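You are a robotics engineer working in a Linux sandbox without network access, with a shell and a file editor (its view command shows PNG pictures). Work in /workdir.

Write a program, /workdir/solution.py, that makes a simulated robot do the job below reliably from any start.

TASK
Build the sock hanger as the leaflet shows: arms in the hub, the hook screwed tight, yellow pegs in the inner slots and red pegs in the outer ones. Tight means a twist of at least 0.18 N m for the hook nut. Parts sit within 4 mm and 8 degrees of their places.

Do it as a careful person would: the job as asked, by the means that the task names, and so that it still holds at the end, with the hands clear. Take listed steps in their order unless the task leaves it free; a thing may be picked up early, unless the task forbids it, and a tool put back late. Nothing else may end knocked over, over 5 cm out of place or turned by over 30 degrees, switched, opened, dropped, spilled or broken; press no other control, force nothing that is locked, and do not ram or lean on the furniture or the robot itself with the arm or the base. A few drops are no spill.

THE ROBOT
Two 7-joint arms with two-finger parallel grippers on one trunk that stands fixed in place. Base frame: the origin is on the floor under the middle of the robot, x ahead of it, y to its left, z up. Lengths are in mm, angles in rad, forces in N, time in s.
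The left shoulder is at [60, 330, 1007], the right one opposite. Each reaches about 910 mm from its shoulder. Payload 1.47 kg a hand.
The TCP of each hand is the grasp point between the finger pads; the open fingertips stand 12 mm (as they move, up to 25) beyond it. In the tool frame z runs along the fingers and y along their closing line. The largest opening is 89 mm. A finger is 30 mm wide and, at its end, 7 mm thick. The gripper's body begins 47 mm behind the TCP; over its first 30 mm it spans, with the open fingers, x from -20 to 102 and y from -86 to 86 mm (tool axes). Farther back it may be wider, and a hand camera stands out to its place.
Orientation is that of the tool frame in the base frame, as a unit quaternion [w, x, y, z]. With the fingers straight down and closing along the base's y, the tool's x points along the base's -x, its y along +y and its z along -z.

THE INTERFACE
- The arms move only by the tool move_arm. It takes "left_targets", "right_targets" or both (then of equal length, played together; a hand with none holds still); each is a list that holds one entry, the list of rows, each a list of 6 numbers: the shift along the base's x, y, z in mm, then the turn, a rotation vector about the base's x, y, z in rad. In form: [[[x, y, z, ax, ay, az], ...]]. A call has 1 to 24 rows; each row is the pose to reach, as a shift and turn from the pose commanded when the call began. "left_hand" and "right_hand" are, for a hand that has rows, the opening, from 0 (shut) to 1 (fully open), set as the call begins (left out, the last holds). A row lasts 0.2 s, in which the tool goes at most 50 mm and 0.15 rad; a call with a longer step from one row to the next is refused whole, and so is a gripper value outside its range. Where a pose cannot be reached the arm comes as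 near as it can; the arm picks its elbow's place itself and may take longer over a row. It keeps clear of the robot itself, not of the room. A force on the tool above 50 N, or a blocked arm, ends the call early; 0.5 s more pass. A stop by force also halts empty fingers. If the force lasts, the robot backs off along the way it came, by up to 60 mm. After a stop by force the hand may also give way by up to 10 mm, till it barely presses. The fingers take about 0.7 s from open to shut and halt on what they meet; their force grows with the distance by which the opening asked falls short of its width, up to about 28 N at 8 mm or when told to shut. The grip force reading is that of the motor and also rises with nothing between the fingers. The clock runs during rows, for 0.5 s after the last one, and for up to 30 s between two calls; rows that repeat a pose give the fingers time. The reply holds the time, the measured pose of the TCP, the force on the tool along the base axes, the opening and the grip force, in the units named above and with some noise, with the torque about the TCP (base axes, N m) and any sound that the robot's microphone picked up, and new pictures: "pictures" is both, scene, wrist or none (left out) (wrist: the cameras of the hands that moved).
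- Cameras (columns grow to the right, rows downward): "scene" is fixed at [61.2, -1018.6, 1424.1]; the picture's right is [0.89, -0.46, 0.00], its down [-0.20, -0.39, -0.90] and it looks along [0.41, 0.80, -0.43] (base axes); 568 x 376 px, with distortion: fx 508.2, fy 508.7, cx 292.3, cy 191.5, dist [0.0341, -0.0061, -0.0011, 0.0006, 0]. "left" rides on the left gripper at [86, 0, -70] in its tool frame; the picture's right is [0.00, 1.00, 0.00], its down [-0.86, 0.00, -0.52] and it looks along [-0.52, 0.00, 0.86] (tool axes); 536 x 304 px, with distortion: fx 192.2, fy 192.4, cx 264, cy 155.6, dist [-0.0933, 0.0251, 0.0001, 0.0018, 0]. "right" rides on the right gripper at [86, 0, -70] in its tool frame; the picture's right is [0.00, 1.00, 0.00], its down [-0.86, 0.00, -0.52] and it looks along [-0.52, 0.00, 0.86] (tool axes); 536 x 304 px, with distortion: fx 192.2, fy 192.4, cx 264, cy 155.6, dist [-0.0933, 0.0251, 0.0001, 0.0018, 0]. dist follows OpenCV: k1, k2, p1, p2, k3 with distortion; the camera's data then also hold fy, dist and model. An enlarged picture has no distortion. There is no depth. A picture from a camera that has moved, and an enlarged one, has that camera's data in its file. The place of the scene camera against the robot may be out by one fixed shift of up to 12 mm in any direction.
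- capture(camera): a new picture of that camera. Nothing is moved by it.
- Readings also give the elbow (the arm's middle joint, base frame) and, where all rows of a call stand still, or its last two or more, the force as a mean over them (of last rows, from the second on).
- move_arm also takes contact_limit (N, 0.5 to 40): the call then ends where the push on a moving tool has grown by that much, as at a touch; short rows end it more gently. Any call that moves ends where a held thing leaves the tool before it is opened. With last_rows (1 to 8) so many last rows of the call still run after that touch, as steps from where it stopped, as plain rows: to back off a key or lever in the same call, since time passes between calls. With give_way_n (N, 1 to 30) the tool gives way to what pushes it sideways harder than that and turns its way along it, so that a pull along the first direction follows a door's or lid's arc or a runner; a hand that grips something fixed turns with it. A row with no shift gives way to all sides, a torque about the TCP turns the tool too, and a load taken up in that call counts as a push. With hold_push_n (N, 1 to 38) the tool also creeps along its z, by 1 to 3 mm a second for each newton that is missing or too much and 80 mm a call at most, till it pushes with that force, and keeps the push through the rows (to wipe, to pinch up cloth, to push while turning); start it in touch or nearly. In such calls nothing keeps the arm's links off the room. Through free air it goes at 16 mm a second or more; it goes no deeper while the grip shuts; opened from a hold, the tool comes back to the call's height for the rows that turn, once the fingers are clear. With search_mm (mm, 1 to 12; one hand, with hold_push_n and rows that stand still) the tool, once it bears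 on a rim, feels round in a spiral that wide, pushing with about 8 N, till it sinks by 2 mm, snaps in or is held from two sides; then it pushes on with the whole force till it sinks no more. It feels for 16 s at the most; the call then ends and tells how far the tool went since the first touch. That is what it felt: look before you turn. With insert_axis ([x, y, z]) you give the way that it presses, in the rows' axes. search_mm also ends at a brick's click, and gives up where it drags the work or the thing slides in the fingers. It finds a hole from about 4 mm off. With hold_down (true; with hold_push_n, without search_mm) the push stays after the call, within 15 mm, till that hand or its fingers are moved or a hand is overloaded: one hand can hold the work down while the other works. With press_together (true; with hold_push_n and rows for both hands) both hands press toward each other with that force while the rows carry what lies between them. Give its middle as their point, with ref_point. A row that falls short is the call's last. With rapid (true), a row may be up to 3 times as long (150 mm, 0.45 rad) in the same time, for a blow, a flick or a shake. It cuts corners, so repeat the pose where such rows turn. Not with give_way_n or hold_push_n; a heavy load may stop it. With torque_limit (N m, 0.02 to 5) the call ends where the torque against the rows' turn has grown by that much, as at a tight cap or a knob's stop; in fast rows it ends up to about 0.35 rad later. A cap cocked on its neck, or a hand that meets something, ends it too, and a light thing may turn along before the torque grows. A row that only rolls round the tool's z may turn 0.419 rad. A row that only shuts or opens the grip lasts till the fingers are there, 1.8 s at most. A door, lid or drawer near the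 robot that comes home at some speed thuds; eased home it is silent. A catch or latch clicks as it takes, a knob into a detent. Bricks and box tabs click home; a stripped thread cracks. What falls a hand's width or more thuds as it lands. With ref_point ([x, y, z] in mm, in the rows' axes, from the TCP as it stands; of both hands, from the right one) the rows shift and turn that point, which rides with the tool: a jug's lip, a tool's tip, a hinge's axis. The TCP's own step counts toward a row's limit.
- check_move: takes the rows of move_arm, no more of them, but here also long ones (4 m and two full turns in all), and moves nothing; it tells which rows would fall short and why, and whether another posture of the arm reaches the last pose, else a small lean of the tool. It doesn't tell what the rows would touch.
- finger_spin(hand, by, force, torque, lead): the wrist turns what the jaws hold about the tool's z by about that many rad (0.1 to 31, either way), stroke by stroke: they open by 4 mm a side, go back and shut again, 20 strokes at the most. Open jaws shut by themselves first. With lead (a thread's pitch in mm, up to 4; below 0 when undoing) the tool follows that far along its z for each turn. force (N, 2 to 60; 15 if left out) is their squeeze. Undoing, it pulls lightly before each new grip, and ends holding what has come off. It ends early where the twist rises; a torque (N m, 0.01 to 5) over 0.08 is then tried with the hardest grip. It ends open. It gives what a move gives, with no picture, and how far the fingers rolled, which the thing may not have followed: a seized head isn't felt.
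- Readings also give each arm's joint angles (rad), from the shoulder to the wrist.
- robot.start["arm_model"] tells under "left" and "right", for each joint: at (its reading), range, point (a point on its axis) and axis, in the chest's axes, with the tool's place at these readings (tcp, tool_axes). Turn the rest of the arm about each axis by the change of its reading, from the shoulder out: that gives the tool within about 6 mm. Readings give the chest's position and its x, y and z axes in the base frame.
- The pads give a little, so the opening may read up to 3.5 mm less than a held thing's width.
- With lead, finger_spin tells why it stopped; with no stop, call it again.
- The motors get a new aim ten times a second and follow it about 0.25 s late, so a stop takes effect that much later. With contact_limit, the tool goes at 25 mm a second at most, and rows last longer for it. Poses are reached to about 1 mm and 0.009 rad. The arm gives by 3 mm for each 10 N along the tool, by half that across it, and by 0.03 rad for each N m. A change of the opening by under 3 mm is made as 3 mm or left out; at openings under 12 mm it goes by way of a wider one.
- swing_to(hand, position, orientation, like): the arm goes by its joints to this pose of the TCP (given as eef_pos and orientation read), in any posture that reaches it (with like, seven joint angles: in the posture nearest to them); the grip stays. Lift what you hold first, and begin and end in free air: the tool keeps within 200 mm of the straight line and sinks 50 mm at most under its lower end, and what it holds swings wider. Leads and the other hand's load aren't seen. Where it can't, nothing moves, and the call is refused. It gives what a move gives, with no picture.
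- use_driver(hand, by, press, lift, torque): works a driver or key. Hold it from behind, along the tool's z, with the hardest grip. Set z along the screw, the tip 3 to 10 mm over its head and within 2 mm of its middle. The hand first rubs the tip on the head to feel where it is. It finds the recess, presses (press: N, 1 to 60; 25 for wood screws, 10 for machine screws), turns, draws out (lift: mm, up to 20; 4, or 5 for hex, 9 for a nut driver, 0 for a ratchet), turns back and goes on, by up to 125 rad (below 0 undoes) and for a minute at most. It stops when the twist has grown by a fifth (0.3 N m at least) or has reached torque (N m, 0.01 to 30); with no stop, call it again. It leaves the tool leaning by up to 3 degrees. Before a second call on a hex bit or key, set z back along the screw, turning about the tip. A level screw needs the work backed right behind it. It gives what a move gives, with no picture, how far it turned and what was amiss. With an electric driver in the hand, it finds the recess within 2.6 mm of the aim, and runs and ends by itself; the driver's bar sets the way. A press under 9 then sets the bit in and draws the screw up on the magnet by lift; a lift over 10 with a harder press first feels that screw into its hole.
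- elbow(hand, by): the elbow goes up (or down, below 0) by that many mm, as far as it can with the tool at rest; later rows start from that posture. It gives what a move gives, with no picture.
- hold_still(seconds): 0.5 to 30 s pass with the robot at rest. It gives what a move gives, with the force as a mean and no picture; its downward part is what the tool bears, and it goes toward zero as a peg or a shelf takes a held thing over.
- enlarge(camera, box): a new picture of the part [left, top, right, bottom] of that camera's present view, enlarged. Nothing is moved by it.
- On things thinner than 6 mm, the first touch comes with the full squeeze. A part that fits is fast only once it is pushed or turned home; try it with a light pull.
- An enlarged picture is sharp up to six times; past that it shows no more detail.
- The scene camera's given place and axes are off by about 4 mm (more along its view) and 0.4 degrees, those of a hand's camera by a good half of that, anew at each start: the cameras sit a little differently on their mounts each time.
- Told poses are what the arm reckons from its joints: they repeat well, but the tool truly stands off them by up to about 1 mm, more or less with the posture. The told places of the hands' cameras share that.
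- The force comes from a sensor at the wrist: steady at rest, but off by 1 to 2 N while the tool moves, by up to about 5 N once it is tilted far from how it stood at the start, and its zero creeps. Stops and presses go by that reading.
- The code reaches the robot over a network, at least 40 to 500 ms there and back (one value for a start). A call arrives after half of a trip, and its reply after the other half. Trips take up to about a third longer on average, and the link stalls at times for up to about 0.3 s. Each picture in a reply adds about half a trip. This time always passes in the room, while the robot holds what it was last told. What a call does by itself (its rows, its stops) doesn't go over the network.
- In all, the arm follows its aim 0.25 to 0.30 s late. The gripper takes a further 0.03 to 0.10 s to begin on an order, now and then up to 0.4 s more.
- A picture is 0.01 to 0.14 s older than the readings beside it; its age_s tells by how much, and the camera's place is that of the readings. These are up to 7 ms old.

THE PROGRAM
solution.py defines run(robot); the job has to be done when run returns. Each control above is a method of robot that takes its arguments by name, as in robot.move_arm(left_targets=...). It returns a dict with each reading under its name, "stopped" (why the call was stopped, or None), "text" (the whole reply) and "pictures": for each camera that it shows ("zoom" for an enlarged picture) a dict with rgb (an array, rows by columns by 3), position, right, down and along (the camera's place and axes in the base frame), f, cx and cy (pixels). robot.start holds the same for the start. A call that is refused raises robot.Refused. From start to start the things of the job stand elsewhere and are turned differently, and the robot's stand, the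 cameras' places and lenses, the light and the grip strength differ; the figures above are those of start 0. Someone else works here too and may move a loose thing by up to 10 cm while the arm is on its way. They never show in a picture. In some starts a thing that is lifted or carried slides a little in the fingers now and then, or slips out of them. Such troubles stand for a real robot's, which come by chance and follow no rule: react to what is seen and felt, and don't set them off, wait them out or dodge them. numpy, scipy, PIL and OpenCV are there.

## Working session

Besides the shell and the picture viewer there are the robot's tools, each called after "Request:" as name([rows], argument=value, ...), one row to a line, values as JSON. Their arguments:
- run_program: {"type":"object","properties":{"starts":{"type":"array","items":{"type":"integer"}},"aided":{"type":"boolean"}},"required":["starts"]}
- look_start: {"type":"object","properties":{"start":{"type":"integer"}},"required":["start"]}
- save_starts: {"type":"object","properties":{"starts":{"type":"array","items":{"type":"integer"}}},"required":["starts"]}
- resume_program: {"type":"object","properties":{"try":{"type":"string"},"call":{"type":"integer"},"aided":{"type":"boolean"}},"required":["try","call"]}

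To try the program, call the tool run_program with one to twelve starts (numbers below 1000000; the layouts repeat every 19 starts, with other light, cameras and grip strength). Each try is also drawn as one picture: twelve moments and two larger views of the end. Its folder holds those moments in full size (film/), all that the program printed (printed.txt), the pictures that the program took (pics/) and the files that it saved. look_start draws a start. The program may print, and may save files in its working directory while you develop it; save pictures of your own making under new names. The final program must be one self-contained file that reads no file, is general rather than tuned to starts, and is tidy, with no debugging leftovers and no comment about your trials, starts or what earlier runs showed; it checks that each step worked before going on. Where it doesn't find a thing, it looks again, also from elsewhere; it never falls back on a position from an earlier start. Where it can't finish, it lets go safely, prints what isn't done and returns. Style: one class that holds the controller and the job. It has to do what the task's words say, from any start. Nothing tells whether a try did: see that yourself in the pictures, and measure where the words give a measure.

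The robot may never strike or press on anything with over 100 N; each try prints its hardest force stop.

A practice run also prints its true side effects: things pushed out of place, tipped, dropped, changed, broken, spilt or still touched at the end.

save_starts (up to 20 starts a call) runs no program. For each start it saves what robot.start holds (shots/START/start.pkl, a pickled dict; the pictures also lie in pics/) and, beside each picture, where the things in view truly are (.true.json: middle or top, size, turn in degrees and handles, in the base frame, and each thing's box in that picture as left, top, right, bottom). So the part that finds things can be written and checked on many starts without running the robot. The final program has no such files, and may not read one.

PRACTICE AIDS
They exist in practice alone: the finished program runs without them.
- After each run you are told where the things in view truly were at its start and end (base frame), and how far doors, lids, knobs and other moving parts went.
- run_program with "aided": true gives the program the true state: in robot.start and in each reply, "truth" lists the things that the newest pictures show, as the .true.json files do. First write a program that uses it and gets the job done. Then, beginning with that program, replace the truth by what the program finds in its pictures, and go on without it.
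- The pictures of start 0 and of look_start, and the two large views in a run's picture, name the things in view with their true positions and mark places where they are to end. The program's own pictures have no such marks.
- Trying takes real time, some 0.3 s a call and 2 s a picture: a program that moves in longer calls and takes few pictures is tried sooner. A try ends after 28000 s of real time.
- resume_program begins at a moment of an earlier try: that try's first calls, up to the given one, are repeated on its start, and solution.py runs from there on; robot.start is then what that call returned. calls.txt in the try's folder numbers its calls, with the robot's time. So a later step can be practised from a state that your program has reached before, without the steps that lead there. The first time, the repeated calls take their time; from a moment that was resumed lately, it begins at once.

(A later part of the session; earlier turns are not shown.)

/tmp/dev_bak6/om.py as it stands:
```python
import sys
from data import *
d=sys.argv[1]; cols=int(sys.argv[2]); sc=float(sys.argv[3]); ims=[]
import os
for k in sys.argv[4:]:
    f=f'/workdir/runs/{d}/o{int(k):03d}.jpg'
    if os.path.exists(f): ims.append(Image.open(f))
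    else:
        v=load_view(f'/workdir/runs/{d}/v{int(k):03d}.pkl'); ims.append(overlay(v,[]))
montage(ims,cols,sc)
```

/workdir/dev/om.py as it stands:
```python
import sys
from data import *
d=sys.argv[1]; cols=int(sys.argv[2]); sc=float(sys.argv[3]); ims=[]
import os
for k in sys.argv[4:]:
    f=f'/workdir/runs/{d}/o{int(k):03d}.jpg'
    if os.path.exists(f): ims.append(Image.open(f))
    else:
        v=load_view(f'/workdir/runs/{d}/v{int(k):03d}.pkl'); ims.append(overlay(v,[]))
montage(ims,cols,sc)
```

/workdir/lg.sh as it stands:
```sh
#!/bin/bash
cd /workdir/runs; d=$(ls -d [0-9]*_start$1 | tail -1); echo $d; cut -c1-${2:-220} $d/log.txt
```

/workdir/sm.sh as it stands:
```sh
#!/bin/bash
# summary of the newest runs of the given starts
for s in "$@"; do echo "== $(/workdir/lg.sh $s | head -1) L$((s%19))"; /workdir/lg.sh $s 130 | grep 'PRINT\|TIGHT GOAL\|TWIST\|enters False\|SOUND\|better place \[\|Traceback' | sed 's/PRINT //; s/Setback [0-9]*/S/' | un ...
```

Request:
run_program(starts=[19,21,22,23,24,26,27,28])

```text
start 19: the program ran to its end; ended at 1635 s after 877 calls; force stops 0; side effects: none; picture: runs/028_start19/film.png
truly, at the start (base frame, mm): sock hanger hub middle [621.0, 136.0, 798.0], turned -176.0 degrees; hanger arm middle [493.0, 258.0, 750.0], turned 173.0 degrees; hanger peg middle [465.0, -267.0, 784.0], turned -88.0 degrees; hanger peg middle [462.0, -163.0, 784.0], turned -88.0 degrees; hanger arm middle [630.0, 477.0, 755.0], turned -97.0 degrees; hanger peg middle [542.0, -316.0, 784.0], turned -88.0 degrees; hanger peg middle [467.0, -319.0, 784.0], turned -88.0 degrees; hanger arm middle [575.0, 388.0, 758.0], turned -86.0 degrees; hanger peg middle [538.0, -212.0, 784.0], turned -88.0 degrees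; hanger peg middle [540.0, -264.0, 784.0], turned -88.0 degrees; hanger arm middle [735.0, 337.0, 754.0], turned 97.0 degrees; hanger peg middle [464.0, -215.0, 784.0], turned -88.0 degrees; hanger peg middle [537.0, -160.0, 784.0], turned -88.0 degrees; hook nut middle [724.0, -219.0, 765.0], turned -89.0 degrees; hanger peg board middle [554.0, -238.0, 758.0], turned -88.0 degrees; hanger arm board middle [565.0, 389.0, 748.0], turned -86.0 degrees
truly, at the end (base frame, mm): sock hanger hub middle [517.0, 48.0, 798.0], turned -174.0 degrees; hanger arm middle [589.0, 56.0, 835.0], turned 6.0 degrees; hanger peg middle [524.0, -23.0, 821.0], turned -84.0 degrees; hanger peg middle [632.0, 60.0, 821.0], turned 6.0 degrees; hanger arm middle [444.0, 41.0, 835.0], turned -174.0 degrees; hanger peg middle [588.0, 56.0, 821.0], turned 5.0 degrees; hanger peg middle [529.0, -67.0, 821.0], turned -85.0 degrees; hanger arm middle [524.0, -25.0, 835.0], turned -84.0 degrees; hanger peg middle [510.0, 119.0, 821.0], turned 96.0 degrees; hanger peg middle [506.0, 163.0, 821.0], turned 96.0 degrees; hanger arm middle [510.0, 121.0, 835.0], turned 96.0 degrees; hanger peg middle [446.0, 41.0, 821.0], turned -174.0 degrees; hanger peg middle [401.0, 36.0, 821.0], turned -174.0 degrees; hook nut middle [517.0, 48.0, 887.0], turned 0.0 degrees
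The sock hanger is built.

start 21: the program ran to its end; ended at 1596 s after 864 calls; force stops 0; side effects: none; picture: runs/028_start21/film.png
truly, at the start (base frame, mm): sock hanger hub middle [499.0, 168.0, 798.0], turned 37.0 degrees; hanger arm middle [317.0, 376.0, 758.0], turned -104.0 degrees; hanger peg middle [326.0, -236.0, 784.0], turned -97.0 degrees; hanger peg middle [337.0, -133.0, 784.0], turned -97.0 degrees; hanger arm middle [305.0, 517.0, 754.0], turned 82.0 degrees; hanger peg middle [394.0, -296.0, 784.0], turned -97.0 degrees; hanger peg middle [320.0, -288.0, 784.0], turned -97.0 degrees; hanger arm middle [450.0, 516.0, 755.0], turned -43.0 degrees; hanger peg middle [406.0, -193.0, 784.0], turned -97.0 degrees; hanger peg middle [400.0, -245.0, 784.0], turned -97.0 degrees; hanger arm middle [566.0, 303.0, 748.0], turned 46.0 degrees; hanger peg middle [332.0, -185.0, 784.0], turned -97.0 degrees; hanger peg middle [412.0, -141.0, 784.0], turned -97.0 degrees; hook nut middle [522.0, -170.0, 773.0], turned 15.0 degrees; sock hanger leaflet middle [742.0, 113.0, 873.0], turned -92.0 degrees; hanger peg board middle [418.0, -221.0, 758.0], turned -97.0 degrees
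truly, at the end (base frame, mm): sock hanger hub middle [537.0, 227.0, 798.0], turned 51.0 degrees; hanger arm middle [491.0, 171.0, 835.0], turned -129.0 degrees; hanger peg middle [492.0, 172.0, 821.0], turned -129.0 degrees; hanger peg middle [465.0, 138.0, 821.0], turned -129.0 degrees; hanger arm middle [594.0, 182.0, 835.0], turned -39.0 degrees; hanger peg middle [583.0, 283.0, 821.0], turned -129.0 degrees; hanger peg middle [628.0, 155.0, 821.0], turned -39.0 degrees; hanger arm middle [481.0, 273.0, 835.0], turned 141.0 degrees; hanger peg middle [482.0, 272.0, 821.0], turned 141.0 degrees; hanger peg middle [611.0, 317.0, 821.0], turned 51.0 degrees; hanger arm middle [584.0, 284.0, 835.0], turned 51.0 degrees; hanger peg middle [593.0, 183.0, 821.0], turned -39.0 degrees; hanger peg middle [447.0, 301.0, 821.0], turned -39.0 degrees; hook nut middle [537.0, 227.0, 887.0], turned 45.0 degrees; hanger arm board middle [422.0, 419.0, 748.0], turned -95.0 degrees
The sock hanger is built.

start 22: the program ran to its end; ended at 1938 s after 776 calls; force stops 0; side effects: none; picture: runs/028_start22/film.png
truly, at the start (base frame, mm): sock hanger hub middle [727.0, 146.0, 798.0], turned 71.0 degrees; hanger arm middle [571.0, 517.0, 755.0], turned -65.0 degrees; hanger peg middle [540.0, -125.0, 784.0], turned -89.0 degrees; hanger peg middle [538.0, -21.0, 784.0], turned -89.0 degrees; hanger arm middle [579.0, 374.0, 757.0], turned -81.0 degrees; hanger peg middle [616.0, -175.0, 784.0], turned -89.0 degrees; hanger peg middle [541.0, -177.0, 784.0], turned -89.0 degrees; hanger arm middle [698.0, 404.0, 756.0], turned -43.0 degrees; hanger peg middle [614.0, -71.0, 784.0], turned -89.0 degrees; hanger peg middle [615.0, -123.0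, 784.0], turned -89.0 degrees; hanger arm middle [720.0, 529.0, 755.0], turned 136.0 degrees; hanger peg middle [539.0, -73.0, 784.0], turned -89.0 degrees; hanger peg middle [613.0, -19.0, 784.0], turned -89.0 degrees; hook nut middle [739.0, -47.0, 771.0], turned -2.0 degrees; hanger peg board middle [630.0, -97.0, 758.0], turned -89.0 degrees
truly, at the end (base frame, mm): sock hanger hub middle [531.0, 162.0, 798.0], turned 72.0 degrees; hanger arm middle [508.0, 92.0, 833.0], turned -108.0 degrees; hanger peg middle [540.0, -125.0, 784.0], turned -89.0 degrees; hanger peg middle [538.0, -21.0, 784.0], turned -89.0 degrees; hanger arm middle [554.0, 231.0, 833.0], turned 72.0 degrees; hanger peg middle [616.0, -175.0, 784.0], turned -89.0 degrees; hanger peg middle [541.0, -177.0, 784.0], turned -89.0 degrees; hanger arm middle [462.0, 185.0, 833.0], turned 162.0 degrees; hanger peg middle [614.0, -71.0, 784.0], turned -89.0 degrees; hanger peg middle [615.0, -123.0, 784.0], turned -89.0 degrees; hanger arm middle [601.0, 138.0, 833.0], turned -18.0 degrees; hanger peg middle [539.0, -73.0, 784.0], turned -89.0 degrees; hanger peg middle [613.0, -19.0, 784.0], turned -89.0 degrees; hook nut middle [581.0, 79.0, 756.0], turned 9.0 degrees
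Not done: 1 x hook nut not mounted, 4 x yellow peg not mounted, 4 x red peg not mounted, hook nut not tight

start 23: the program ran to its end; ended at 1411 s after 798 calls; force stops 0; side effects: none; picture: runs/028_start23/film.png
truly, at the start (base frame, mm): sock hanger hub middle [411.0, 187.0, 798.0], turned 154.0 degrees; hanger arm middle [291.0, 561.0, 753.0], turned -165.0 degrees; hanger peg middle [336.0, -167.0, 784.0], turned -86.0 degrees; hanger peg middle [328.0, -63.0, 784.0], turned -86.0 degrees; hanger arm middle [332.0, 353.0, 753.0], turned -139.0 degrees; hanger peg middle [415.0, -213.0, 784.0], turned -86.0 degrees; hanger peg middle [340.0, -218.0, 784.0], turned -86.0 degrees; hanger arm middle [468.0, 494.0, 755.0], turned 92.0 degrees; hanger peg middle [407.0, -109.0, 784.0], turned -86.0 degrees; hanger peg middle [411.0, -161.0, 784.0], turned -86.0 degrees; hanger arm middle [530.0, 461.0, 755.0], turned -85.0 degrees; hanger peg middle [332.0, -115.0, 784.0], turned -86.0 degrees; hanger peg middle [403.0, -57.0, 784.0], turned -86.0 degrees; hook nut middle [495.0, -221.0, 773.0], turned 75.0 degrees; hanger peg board middle [424.0, -134.0, 758.0], turned -86.0 degrees; yellow plug middle [624.0, -167.0, 754.0], turned -90.0 degrees
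truly, at the end (base frame, mm): sock hanger hub middle [408.0, 188.0, 798.0], turned 147.0 degrees; hanger arm middle [469.0, 148.0, 835.0], turned -33.0 degrees; hanger peg middle [467.0, 149.0, 821.0], turned -33.0 degrees; hanger peg middle [346.0, 91.0, 821.0], turned -123.0 degrees; hanger arm middle [368.0, 126.0, 835.0], turned -123.0 degrees; hanger peg middle [447.0, 247.0, 821.0], turned 57.0 degrees; hanger peg middle [471.0, 285.0, 821.0], turned 57.0 degrees; hanger arm middle [448.0, 249.0, 835.0], turned 57.0 degrees; hanger peg middle [369.0, 128.0, 821.0], turned -123.0 degrees; hanger peg middle [504.0, 125.0, 821.0], turned -33.0 degrees; hanger arm middle [347.0, 228.0, 835.0], turned 147.0 degrees; hanger peg middle [348.0, 227.0, 821.0], turned 147.0 degrees; hanger peg middle [311.0, 251.0, 821.0], turned 147.0 degrees; hook nut middle [408.0, 188.0, 887.0], turned 53.0 degrees; hanger arm board middle [412.0, 476.0, 748.0], turned -85.0 degrees
The sock hanger is built.

start 24: the program ran to its end; ended at 1299 s after 710 calls; force stops 0; side effects: none; picture: runs/028_start24/film.png
truly, at the start (base frame, mm): sock hanger hub middle [660.0, 143.0, 798.0], turned 151.0 degrees; hanger arm middle [473.0, 304.0, 752.0], turned -150.0 degrees; hanger peg middle [486.0, -247.0, 784.0], turned -91.0 degrees; hanger peg middle [488.0, -143.0, 784.0], turned -91.0 degrees; hanger arm middle [646.0, 383.0, 756.0], turned 167.0 degrees; hanger peg middle [561.0, -301.0, 784.0], turned -91.0 degrees; hanger peg middle [486.0, -299.0, 784.0], turned -91.0 degrees; hanger arm middle [418.0, 449.0, 751.0], turned -91.0 degrees; hanger peg middle [562.0, -197.0, 784.0], turned -91.0 degrees; hanger peg middle [561.0, -249.0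, 784.0], turned -91.0 degrees; hanger arm middle [676.0, 511.0, 755.0], turned 46.0 degrees; hanger peg middle [487.0, -195.0, 784.0], turned -91.0 degrees; hanger peg middle [563.0, -145.0, 784.0], turned -91.0 degrees; hook nut middle [609.0, -127.0, 773.0], turned 103.0 degrees; hanger peg board middle [577.0, -223.0, 758.0], turned -91.0 degrees
truly, at the end (base frame, mm): sock hanger hub middle [505.0, 52.0, 798.0], turned 129.0 degrees; hanger arm middle [562.0, 98.0, 835.0], turned 39.0 degrees; hanger peg middle [550.0, -3.0, 821.0], turned -52.0 degrees; hanger peg middle [415.0, -20.0, 821.0], turned -141.0 degrees; hanger arm middle [459.0, 109.0, 835.0], turned 129.0 degrees; hanger peg middle [459.0, 108.0, 821.0], turned 129.0 degrees; hanger peg middle [577.0, -38.0, 821.0], turned -52.0 degrees; hanger arm middle [448.0, 7.0, 835.0], turned -141.0 degrees; hanger peg middle [560.0, 97.0, 821.0], turned 39.0 degrees; hanger peg middle [432.0, 143.0, 821.0], turned 130.0 degrees; hanger arm middle [550.0, -5.0, 835.0], turned -51.0 degrees; hanger peg middle [449.0, 8.0, 821.0], turned -141.0 degrees; hanger peg middle [595.0, 125.0, 821.0], turned 39.0 degrees; hook nut middle [505.0, 52.0, 887.0], turned 34.0 degrees
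The sock hanger is built.

start 26: the program ran to its end; ended at 1433 s after 816 calls; force stops 0; side effects: none; picture: runs/028_start26/film.png
truly, at the start (base frame, mm): sock hanger hub middle [482.0, 107.0, 798.0], turned 13.0 degrees; hanger arm middle [397.0, 338.0, 755.0], turned 179.0 degrees; hanger peg middle [372.0, -218.0, 784.0], turned -89.0 degrees; hanger peg middle [370.0, -114.0, 784.0], turned -89.0 degrees; hanger arm middle [360.0, 500.0, 755.0], turned -88.0 degrees; hanger peg middle [447.0, -269.0, 784.0], turned -89.0 degrees; hanger peg middle [372.0, -270.0, 784.0], turned -89.0 degrees; hanger arm middle [573.0, 311.0, 754.0], turned -24.0 degrees; hanger peg middle [446.0, -165.0, 784.0], turned -89.0 degrees; hanger peg middle [446.0, -217.0, 784.0], turned -89.0 degrees; hanger arm middle [573.0, 464.0, 755.0], turned 169.0 degrees; hanger peg middle [371.0, -166.0, 784.0], turned -89.0 degrees; hanger peg middle [445.0, -113.0, 784.0], turned -89.0 degrees; hook nut middle [403.0, -324.0, 771.0], turned -97.0 degrees; hanger peg board middle [461.0, -190.0, 758.0], turned -89.0 degrees; sock hanger leaflet middle [796.0, 105.0, 873.0], turned -89.0 degrees
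truly, at the end (base frame, mm): sock hanger hub middle [480.0, 107.0, 798.0], turned 13.0 degrees; hanger arm middle [464.0, 179.0, 835.0], turned 103.0 degrees; hanger peg middle [464.0, 177.0, 821.0], turned 103.0 degrees; hanger peg middle [507.0, -6.0, 821.0], turned 104.0 degrees; hanger arm middle [497.0, 36.0, 835.0], turned -77.0 degrees; hanger peg middle [410.0, 92.0, 821.0], turned -167.0 degrees; hanger peg middle [366.0, 82.0, 821.0], turned -167.0 degrees; hanger arm middle [551.0, 123.0, 835.0], turned 13.0 degrees; hanger peg middle [549.0, 123.0, 821.0], turned 13.0 degrees; hanger peg middle [593.0, 133.0, 821.0], turned 13.0 degrees; hanger arm middle [408.0, 92.0, 835.0], turned -167.0 degrees; hanger peg middle [496.0, 38.0, 821.0], turned -77.0 degrees; hanger peg middle [455.0, 221.0, 821.0], turned -77.0 degrees; hook nut middle [480.0, 107.0, 887.0], turned 8.0 degrees; hanger arm board middle [480.0, 424.0, 748.0], turned -92.0 degrees
The sock hanger is built.

start 27: the program ran to its end; ended at 4741 s after 2147 calls; force stops 0; side effects: sh hook on the floor; picture: runs/028_start27/film.png
truly, at the start (base frame, mm): sock hanger hub middle [629.0, 149.0, 798.0], turned -152.0 degrees; hanger arm middle [441.0, 321.0, 753.0], turned -30.0 degrees; hanger peg middle [433.0, -268.0, 784.0], turned -83.0 degrees; hanger peg middle [421.0, -165.0, 784.0], turned -83.0 degrees; hanger arm middle [464.0, 524.0, 754.0], turned 115.0 degrees; hanger peg middle [514.0, -311.0, 784.0], turned -83.0 degrees; hanger peg middle [439.0, -319.0, 784.0], turned -83.0 degrees; hanger arm middle [590.0, 518.0, 755.0], turned 38.0 degrees; hanger peg middle [502.0, -207.0, 784.0], turned -83.0 degrees; hanger peg middle [508.0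, -259.0, 784.0], turned -83.0 degrees; hanger arm middle [660.0, 336.0, 750.0], turned 135.0 degrees; hanger peg middle [427.0, -216.0, 784.0], turned -83.0 degrees; hanger peg middle [495.0, -156.0, 784.0], turned -83.0 degrees; hook nut middle [552.0, -66.0, 756.0], turned 110.0 degrees; hanger peg board middle [520.0, -231.0, 758.0], turned -83.0 degrees; sock hanger leaflet middle [845.0, 113.0, 873.0], turned -91.0 degrees
truly, at the end (base frame, mm): sock hanger hub middle [492.0, 123.0, 798.0], turned -153.0 degrees; hanger arm middle [458.0, 189.0, 833.0], turned 117.0 degrees; hanger peg middle [433.0, -268.0, 784.0], turned -83.0 degrees; hanger peg middle [421.0, -165.0, 784.0], turned -83.0 degrees; hanger arm middle [427.0, 90.0, 833.0], turned -153.0 degrees; hanger peg middle [514.0, -311.0, 784.0], turned -83.0 degrees; hanger peg middle [439.0, -319.0, 784.0], turned -83.0 degrees; hanger arm middle [525.0, 58.0, 833.0], turned -63.0 degrees; hanger peg middle [502.0, -207.0, 784.0], turned -83.0 degrees; hanger peg middle [508.0, -259.0, 784.0], turned -83.0 degrees; hanger arm middle [557.0, 157.0, 833.0], turned 27.0 degrees; hanger peg middle [427.0, -216.0, 784.0], turned -83.0 degrees; hanger peg middle [495.0, -156.0, 784.0], turned -83.0 degrees; hook nut middle [275.0, -77.0, 42.0], turned -36.0 degrees; hanger arm board middle [517.0, 447.0, 748.0], turned -83.0 degrees
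Not done: 1 x hook nut not mounted, 4 x yellow peg not mounted, 4 x red peg not mounted, hook nut not tight

start 28: the program ran to its end; ended at 1393 s after 781 calls; force stops 0; side effects: none; picture: runs/028_start28/film.png
truly, at the start (base frame, mm): sock hanger hub middle [706.0, 0.0, 798.0], turned -79.0 degrees; hanger arm middle [732.0, 493.0, 755.0], turned -81.0 degrees; hanger peg middle [518.0, -281.0, 784.0], turned -93.0 degrees; hanger peg middle [524.0, -177.0, 784.0], turned -93.0 degrees; hanger arm middle [575.0, 410.0, 758.0], turned -89.0 degrees; hanger peg middle [590.0, -337.0, 784.0], turned -93.0 degrees; hanger peg middle [515.0, -333.0, 784.0], turned -93.0 degrees; hanger arm middle [734.0, 264.0, 747.0], turned 16.0 degrees; hanger peg middle [596.0, -233.0, 784.0], turned -93.0 degrees; hanger peg middle [593.0, -285.0, 784.0], turned -93.0 degrees; hanger arm middle [679.0, 383.0, 755.0], turned -15.0 degrees; hanger peg middle [521.0, -229.0, 784.0], turned -93.0 degrees; hanger peg middle [599.0, -181.0, 784.0], turned -93.0 degrees; hook nut middle [664.0, -166.0, 773.0], turned -116.0 degrees; hanger peg board middle [609.0, -259.0, 758.0], turned -93.0 degrees
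truly, at the end (base frame, mm): sock hanger hub middle [531.0, 15.0, 798.0], turned -86.0 degrees; hanger arm middle [536.0, -58.0, 835.0], turned -86.0 degrees; hanger peg middle [535.0, -56.0, 821.0], turned -86.0 degrees; hanger peg middle [646.0, 22.0, 821.0], turned 4.0 degrees; hanger arm middle [527.0, 88.0, 835.0], turned 94.0 degrees; hanger peg middle [526.0, 87.0, 821.0], turned 94.0 degrees; hanger peg middle [538.0, -101.0, 821.0], turned -85.0 degrees; hanger arm middle [604.0, 19.0, 835.0], turned 4.0 degrees; hanger peg middle [602.0, 19.0, 821.0], turned 4.0 degrees; hanger peg middle [524.0, 131.0, 821.0], turned 93.0 degrees; hanger arm middle [458.0, 10.0, 835.0], turned -176.0 degrees; hanger peg middle [460.0, 10.0, 821.0], turned -176.0 degrees; hanger peg middle [415.0, 7.0, 821.0], turned -177.0 degrees; hook nut middle [531.0, 15.0, 887.0], turned -2.0 degrees
The sock hanger is built.
```

```bash
cd /workdir; N=12 ./sm.sh 19 21 22 23 24 26 27 28
```

```text
== 028_start19 L0
  1 better place [516.38  45.73 844.42] [3.68 0.   0.  ] [4.51]
  1 S: the fingers did not close well on the arm
  1 INJECTED DROP arm source [478.49 454.2  814.25] [-67.73   0.31 -90.27]
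  1 S: the arm has slipped out of the fingers
  1 INJECTED DROP hook nut source [ 722.6  -177.78  836.9 ] [-77.72 -88.68 168.49]
  1 S: the hook nut has slipped out of the fingers
  1   TWIST 0.33 6
  1 The sock hanger is built.
== 028_start21 L2
  1 INJECTED DROP arm source [525.19 259.24 815.9 ] [45.82  4.39  6.2 ]
  1 S: the arm has slipped out of the fingers
  1 INJECTED DROP arm hover [509.35 174.65 898.35] [37.15 -0.05  0.26]
  1 S: the arm has slipped out of the fingers
  1 S: the left hand has no free way
  1 S: the arm has to be looked for
  1   TWIST 0.32 5
  1 The sock hanger is built.
== 028_start22 L3
  1 better place [531.48 161.14 843.93] [71.18  0.    0.  ] [27.94]
  1 S: the fingers did not close well on the hook nut
  1 INJECTED DROP hook nut source [779.55 -48.08 836.68] [ -6.79 -82.22   3.82]
  1 S: the hook nut has slipped out of the fingers
 38 S: there is no way to bring the hook nut to its place
  1 Not done: 1 x hook nut not mounted, 4 x yellow peg not mounted, 4 x red peg not mounted, hook nut not tight
== 028_start23 L4
  1 INJECTED DROP arm source [378.07 389.86 825.16] [-139.02    7.58   -9.6 ]
  1 S: the arm has slipped out of the fingers
  1 INJECTED DROP arm way [446.11 334.76 908.99] [-84.59   4.33  -0.19]
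  1     SOUND 133 heard: thud
  1 S: the arm has slipped out of the fingers
  1   TWIST 0.32 7
  1 The sock hanger is built.
== 028_start24 L5
  1 better place [509.73  52.89 842.96] [61.3  0.   0. ] [9.59]
  1   TWIST 0.32 7
  1 INJECTED DROP red peg hover [431.48 143.13 949.04] [-50.95  -1.1    0.18]
  1     SOUND 584 heard: thud
  1 S: the red peg has slipped out of the fingers
  1 The sock hanger is built.
== 028_start26 L7
  1 INJECTED DROP arm way [486.38 250.52 910.65] [179.21   4.56  -0.09]
  1     SOUND 128 heard: thud
  1 S: the arm has slipped out of the fingers
  1   TWIST 0.28 5
  1 INJECTED DROP yellow peg source [ 370.76 -167.39  915.93] [90.97 -1.64  0.08]
  1 S: the yellow peg has slipped out of the fingers
  1 The sock hanger is built.
== 028_start27 L8
  1 S: the hub is not where it was seen
  1 better place [492.17 122.31 844.84] [27.5  0.   0. ] [5.58]
  1 INJECTED DROP arm source [702.79 293.99 814.79] [135.56  -0.12  -0.09]
  1 S: the arm has slipped out of the fingers
  1 INJECTED DROP arm hover [481.48 116.98 899.88] [-152.94    0.16   -0.39]
  1 S: the arm has slipped out of the fingers
  1     SOUND 403 heard: thud
  1 S: the hook nut is not seen in its place
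 36 S: the hook nut has to be looked for
  1 Not done: 1 x hook nut not mounted, 4 x yellow peg not mounted, 4 x red peg not mounted, hook nut not tight
== 028_start28 L9
  1 better place [525.84  15.5  844.15] [10.99  0.    0.  ] [37.38]
  1 INJECTED DROP arm hover [523.37  29.02 899.31] [101.17  -0.14  -0.01]
  1 S: the arm has slipped out of the fingers
  1   enters False dz 32.7 [0.  0.1 1. ]
  1   enters False dz 32.9 [ 0.4 -0.5  0.7]
  1   enters False dz 32.7 [0.  0.1 1.2]
  1   enters False dz 32.7 [0.2 0.3 1.1]
  1   enters False dz 32.9 [0.1 0.1 1.1]
  1   enters False dz 33.1 [-0.2  0.3  0.9]
  1 S: the arm did not go into its place
  1 INJECTED DROP hook nut hover [529.65  11.7  922.18] [10.01 -0.12  0.1 ]
  1 S: the hook nut has slipped out of the fingers
```

```bash
cd /workdir; ./lg.sh 27 230 | grep -n -B32 -A14 'SOUND 403'; sed -n 388,408p runs/028_start27/calls.txt
```

```text
119-    loc check_load teal v[103] s=0.74 n=121 d=[-0.  -0.1 -0.2] [-0.2  0.1  0. ]
120-    loc sight None v[104] s=0.66 n=421 d=[ 0.1 -0.   0.3] [ 0.1  0.  -0.1]
121-  enters True dz 0.0 [ 0.3 -0.6  1.3]
122-    loc sight None v[105] s=0.64 n=402 d=[-0.3  0.9  0. ] [0.1 0.  0. ]
123-    loc sight None v[106] s=0.67 n=424 d=[0.  0.3 0.2] [0.1 0.  0. ]
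124-    loc confirm teal v[107] s=0.94 n=124 d=[ 0.5 -0.5 -0.1] [1.5 1.2 0.1]
125-  MOUNTED arm [ 0.71  0.18 -0.07] [ 0.09  1.9  -0.33]
126-STEP call 339 t 563.0 mounted 4 hub [491.97 123.98 844.84] [27.09  0.    0.  ]
127-    loc view_hanger None v[108, 109] s=0.77 n=1729 d=[0.1 0.1 0.5] [0.2 0.  0.1]
128-    loc audit teal v[108, 109] s=0.90 n=302 d=[ 0.4 -0.   2.1] [-0.3  2.6  0.2]
129-    loc audit teal v[108, 109] s=0.94 n=294 d=[-0.2  0.3  0.9] [-1.9 -0.5  0. ]
130-    loc audit teal v[108, 109] s=0.44 n=288 d=[-1.   0.8 -1.9] [-0.5  0.8  0.4]
131-    loc audit teal v[108, 109] s=0.90 n=293 d=[0.4 0.1 2.2] [2.2 1.4 0.1]
132-STEP call 345 t 571.6 mounted 4 hub [492.06 124.03 844.84] [27.18  0.    0.  ]
133-    loc inspect white v[110, 111] s=0.74 n=268 d=[-1.2  0.8 -2.4] [-1.7 -0.9  2.1]
134-    loc inspect white v[110, 111] s=0.74 n=268 d=[-0.  0. -0.] [ 0. -0.  0.]
135-  plan hook nut [('right', [-6.0, -11.0, -2.0], [0.5, 0.8, 0.3], 0.5, 0.0), ('left', [0.0, 0.0, 64.0], [0.0, 0.0, -1.0], 0.9, 0.0), ('left', [0.0, 0.0, 64.0], [0.0, 0.0, -1.0], 0.0, 0.0)] 0.6s call 354
136-    loc seize white v[112] s=0.92 n=106 d=[ 0.1  0.5 -1.2] [0.2 0.1 0. ]
137-    loc seize white v[113] s=0.84 n=109 d=[-0.6  0.3 -0.5] [-0.3  0.3  0.2]
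138-    loc check_load white v[114] s=0.84 n=111 d=[-0.1 -0.   0.2] [ 0.2 -0.3  0. ]
139-  plan hook nut [('right', [-7.0, -11.0, -2.0], [0.5, 0.8, 0.3], 0.0, 0.0), ('left', [0.0, 0.0, 64.0], [0.0, 0.0, -1.0], 0.9, 0.0), ('left', [0.0, 0.0, 64.0], [0.0, 0.0, -1.0], 0.0, 0.0)] 0.2s call 364
140-    loc check_load white v[115] s=0.78 n=110 d=[-0.4  0.1 -0.4] [ 1.   0.1 -0.6]
141-    loc seize white v[116] s=0.76 n=87 d=[0.  0.2 2.6] [ 0.2 -0.1  0.8]
142-    loc seize white v[117] s=0.72 n=56 d=[-0.2  0.1  0.3] [-0.2 -0.  -0.2]
143-    loc check_load white v[118] s=0.78 n=68 d=[-0.1 -0.  -0.5] [-0.8  0.6 -0.4]
144-  plan hook nut [('left', [-2.0, 0.0, 64.0], [0.0, -0.0, -1.0], 0.0, 0.0), ('left', [-2.0, 0.0, 64.0], [0.0, -0.0, -1.0], 0.0, 0.0)] 0.0s call 390
145-    loc check_load white v[119] s=0.81 n=68 d=[-0.2 -0.   0.2] [-0.   0.2 -0.1]
146-    loc check_load white v[120] s=0.82 n=67 d=[ 0.   0.1 -0. ] [-0.  0.  0.]
147-    loc sight None v[121] s=0.71 n=392 d=[-0.1  0.   0.9] [ 0.1  0.2 -0.1]
148-    stop 398 stopped in row 4 (left hand): the force on the tool changed by as much as was asked; the commanded p
149-  enters True dz 8.9 [ 0.4 -0.6 -0.7]
150-    loc sight None v[122] s=0.66 n=372 d=[-0.   0.1  0.8] [ 0.1  0.2 -0. ]
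151:    SOUND 403 heard: thud
152-    loc sight None v[123] s=0.69 n=357 d=[0.  0.1 0.7] [ 0.   0.2 -0. ]
153-    loc confirm white v[124] s=0.27 n=98 d=[ 2.8  1.3 -0.1] [ 0.2 -0.9 -2.4]
154-PRINT Setback 4: the hook nut is not seen in its place
155-STOCK call 405
156-    loc view_hanger None v[125, 126] s=0.74 n=1216 d=[-0.4 -0.  -0.1] [ 0.2 -0.   0.1]
157-    loc audit teal v[125, 126] s=0.87 n=265 d=[ 0.5  0.5 -1.3] [ 0.1  1.7 -0. ]
158-    loc audit teal v[125, 126] s=0.94 n=258 d=[-0.5  0.6 -0.6] [-1.8 -0.4 -0.1]
159-    loc audit teal v[125, 126] s=0.43 n=248 d=[ 0.2  1.2 -2.5] [ 2.5 -1.8  1.2]
160-    loc audit teal v[125, 126] s=0.94 n=260 d=[ 0.4 -0.2  0.6] [2.1 1.2 0. ]
161-STEP call 411 t 675.4 mounted 4 hub [491.53 124.2  844.84] [27.19  0.    0.  ]
162-    loc inspect white v[127, 128] s=0.37 n=211 d=[  0.1 -10.1  -8.8] [-0.9 -0.3  0.2]
163-    loc inspect white v[127, 128] s=0.32 n=218 d=[-14.8 -29.  -17.1] [ 0.5 -1.9  0.8]
164-    loc inspect white v[127, 128] s=0.38 n=212 d=[-0.1  0.1 -0. ] [ 0.2  0.2 -1.4]
165-    loc inspect white v[127, 128] s=0.37 n=213 d=[0.  0.  0.1] [-0.   0.   0.1]
388 646.9 s move_arm
389 647.0 s enlarge
390 649.4 s swing_to
391 650.2 s move_arm
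392 650.4 s enlarge
393 653.6 s move_arm
394 653.8 s enlarge
395 654.1 s enlarge
396 656.4 s move_arm
397 657.8 s move_arm
398 659.5 s move_arm
399 660.8 s move_arm
400 661.0 s enlarge
401 662.8 s move_arm
402 665.9 s move_arm
403 666.0 s enlarge
404 666.9 s enlarge
405 671.1 s swing_to
406 672.0 s move_arm
407 672.2 s enlarge
408 674.5 s swing_to
```

```bash
cd /workdir; ./lg.sh 27 200 | grep -n -A22 'DROP arm hover'; cd dev; python om.py ../runs/028_start27 2 1.4 108 109 121 122 2>&1 | tail -2 || true
```

```text
99:PRINT INJECTED DROP arm hover [481.48 116.98 899.88] [-152.94    0.16   -0.39]
100-PRINT Setback 3: the arm has slipped out of the fingers
101-STOCK call 301
102-    loc view_hanger None v[95, 96] s=0.86 n=1106 d=[ 0.2  0.3 -0.1] [0.2 0.1 0.1]
103-    loc audit teal v[95, 96] s=0.91 n=300 d=[0.5 0.1 1.4] [-0.2  2.6  0.1]
104-    loc audit teal v[95, 96] s=0.95 n=293 d=[-0.7  0.7 -1.2] [-1.6 -0.4 -0.1]
105-    loc audit teal v[95, 96] s=0.46 n=291 d=[-1.7  1.8  0.4] [ 0.1 -2.   1. ]
106-    loc audit teal v[95, 96] s=0.15 n=250 d=[ 1.5  1.6 -4.3] [0.5 0.6 0.7]
107-STEP call 308 t 509.2 mounted 3 hub [492.17 122.88 844.84] [27.16  0.    0.  ]
108-    loc inspect teal v[97, 98] s=0.89 n=325 d=[ 0.7 -3.1 -1. ] [ 0.8 -1.1  1.7]
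109-    loc inspect teal v[97, 98] s=0.89 n=325 d=[-0. -0. -0.] [ 0.  0. -0.]
110-  plan arm [('left', [52.0, 0.0, 15.0], [0.0, 0.0, -1.0], 0.3, 0.0), ('left', [52.0, 0.0, 15.0], [0.0, 0.0, -1.0], 0.1, 0.0)] 0.1s call 314
111-    loc seize teal v[99] s=0.89 n=144 d=[-0.   0.1  0.2] [-0.2  0.2  0. ]
112-    loc seize teal v[100] s=0.88 n=127 d=[0.5 0.8 0.2] [-0.1 -0.1  0. ]
113-    loc check_load teal v[101] s=0.84 n=126 d=[ 0.1  0.  -0.2] [ 0.1 -0.1  0. ]
114-    loc check_load teal v[101] s=0.72 n=121 d=[ 0.2  0.1 -0.1] [-0.1 -0.1  0. ]
115-  plan arm [('left', [51.0, -0.0, 15.0], [0.0, 0.0, -1.0], 0.0, 0.0), ('left', [51.0, -0.0, 15.0], [0.0, 0.0, -1.0], 0.0, 0.0)] 0.0s call 324
116-    loc check_load teal v[102] s=0.88 n=125 d=[ 0.  -0.1 -0.3] [-0.1 -0.   0.1]
117-    loc check_load teal v[102] s=0.74 n=121 d=[ 0.  -0.1 -0.3] [-0.2  0.   0. ]
118-    loc check_load teal v[103] s=0.88 n=125 d=[ 0.  -0.  -0.1] [-0.1  0.  -0. ]
119-    loc check_load teal v[103] s=0.74 n=121 d=[-0.  -0.1 -0.2] [-0.2  0.1  0. ]
120-    loc sight None v[104] s=0.66 n=421 d=[ 0.1 -0.   0.3] [ 0.1  0.  -0.1]
121-  enters True dz 0.0 [ 0.3 -0.6  1.3]
```

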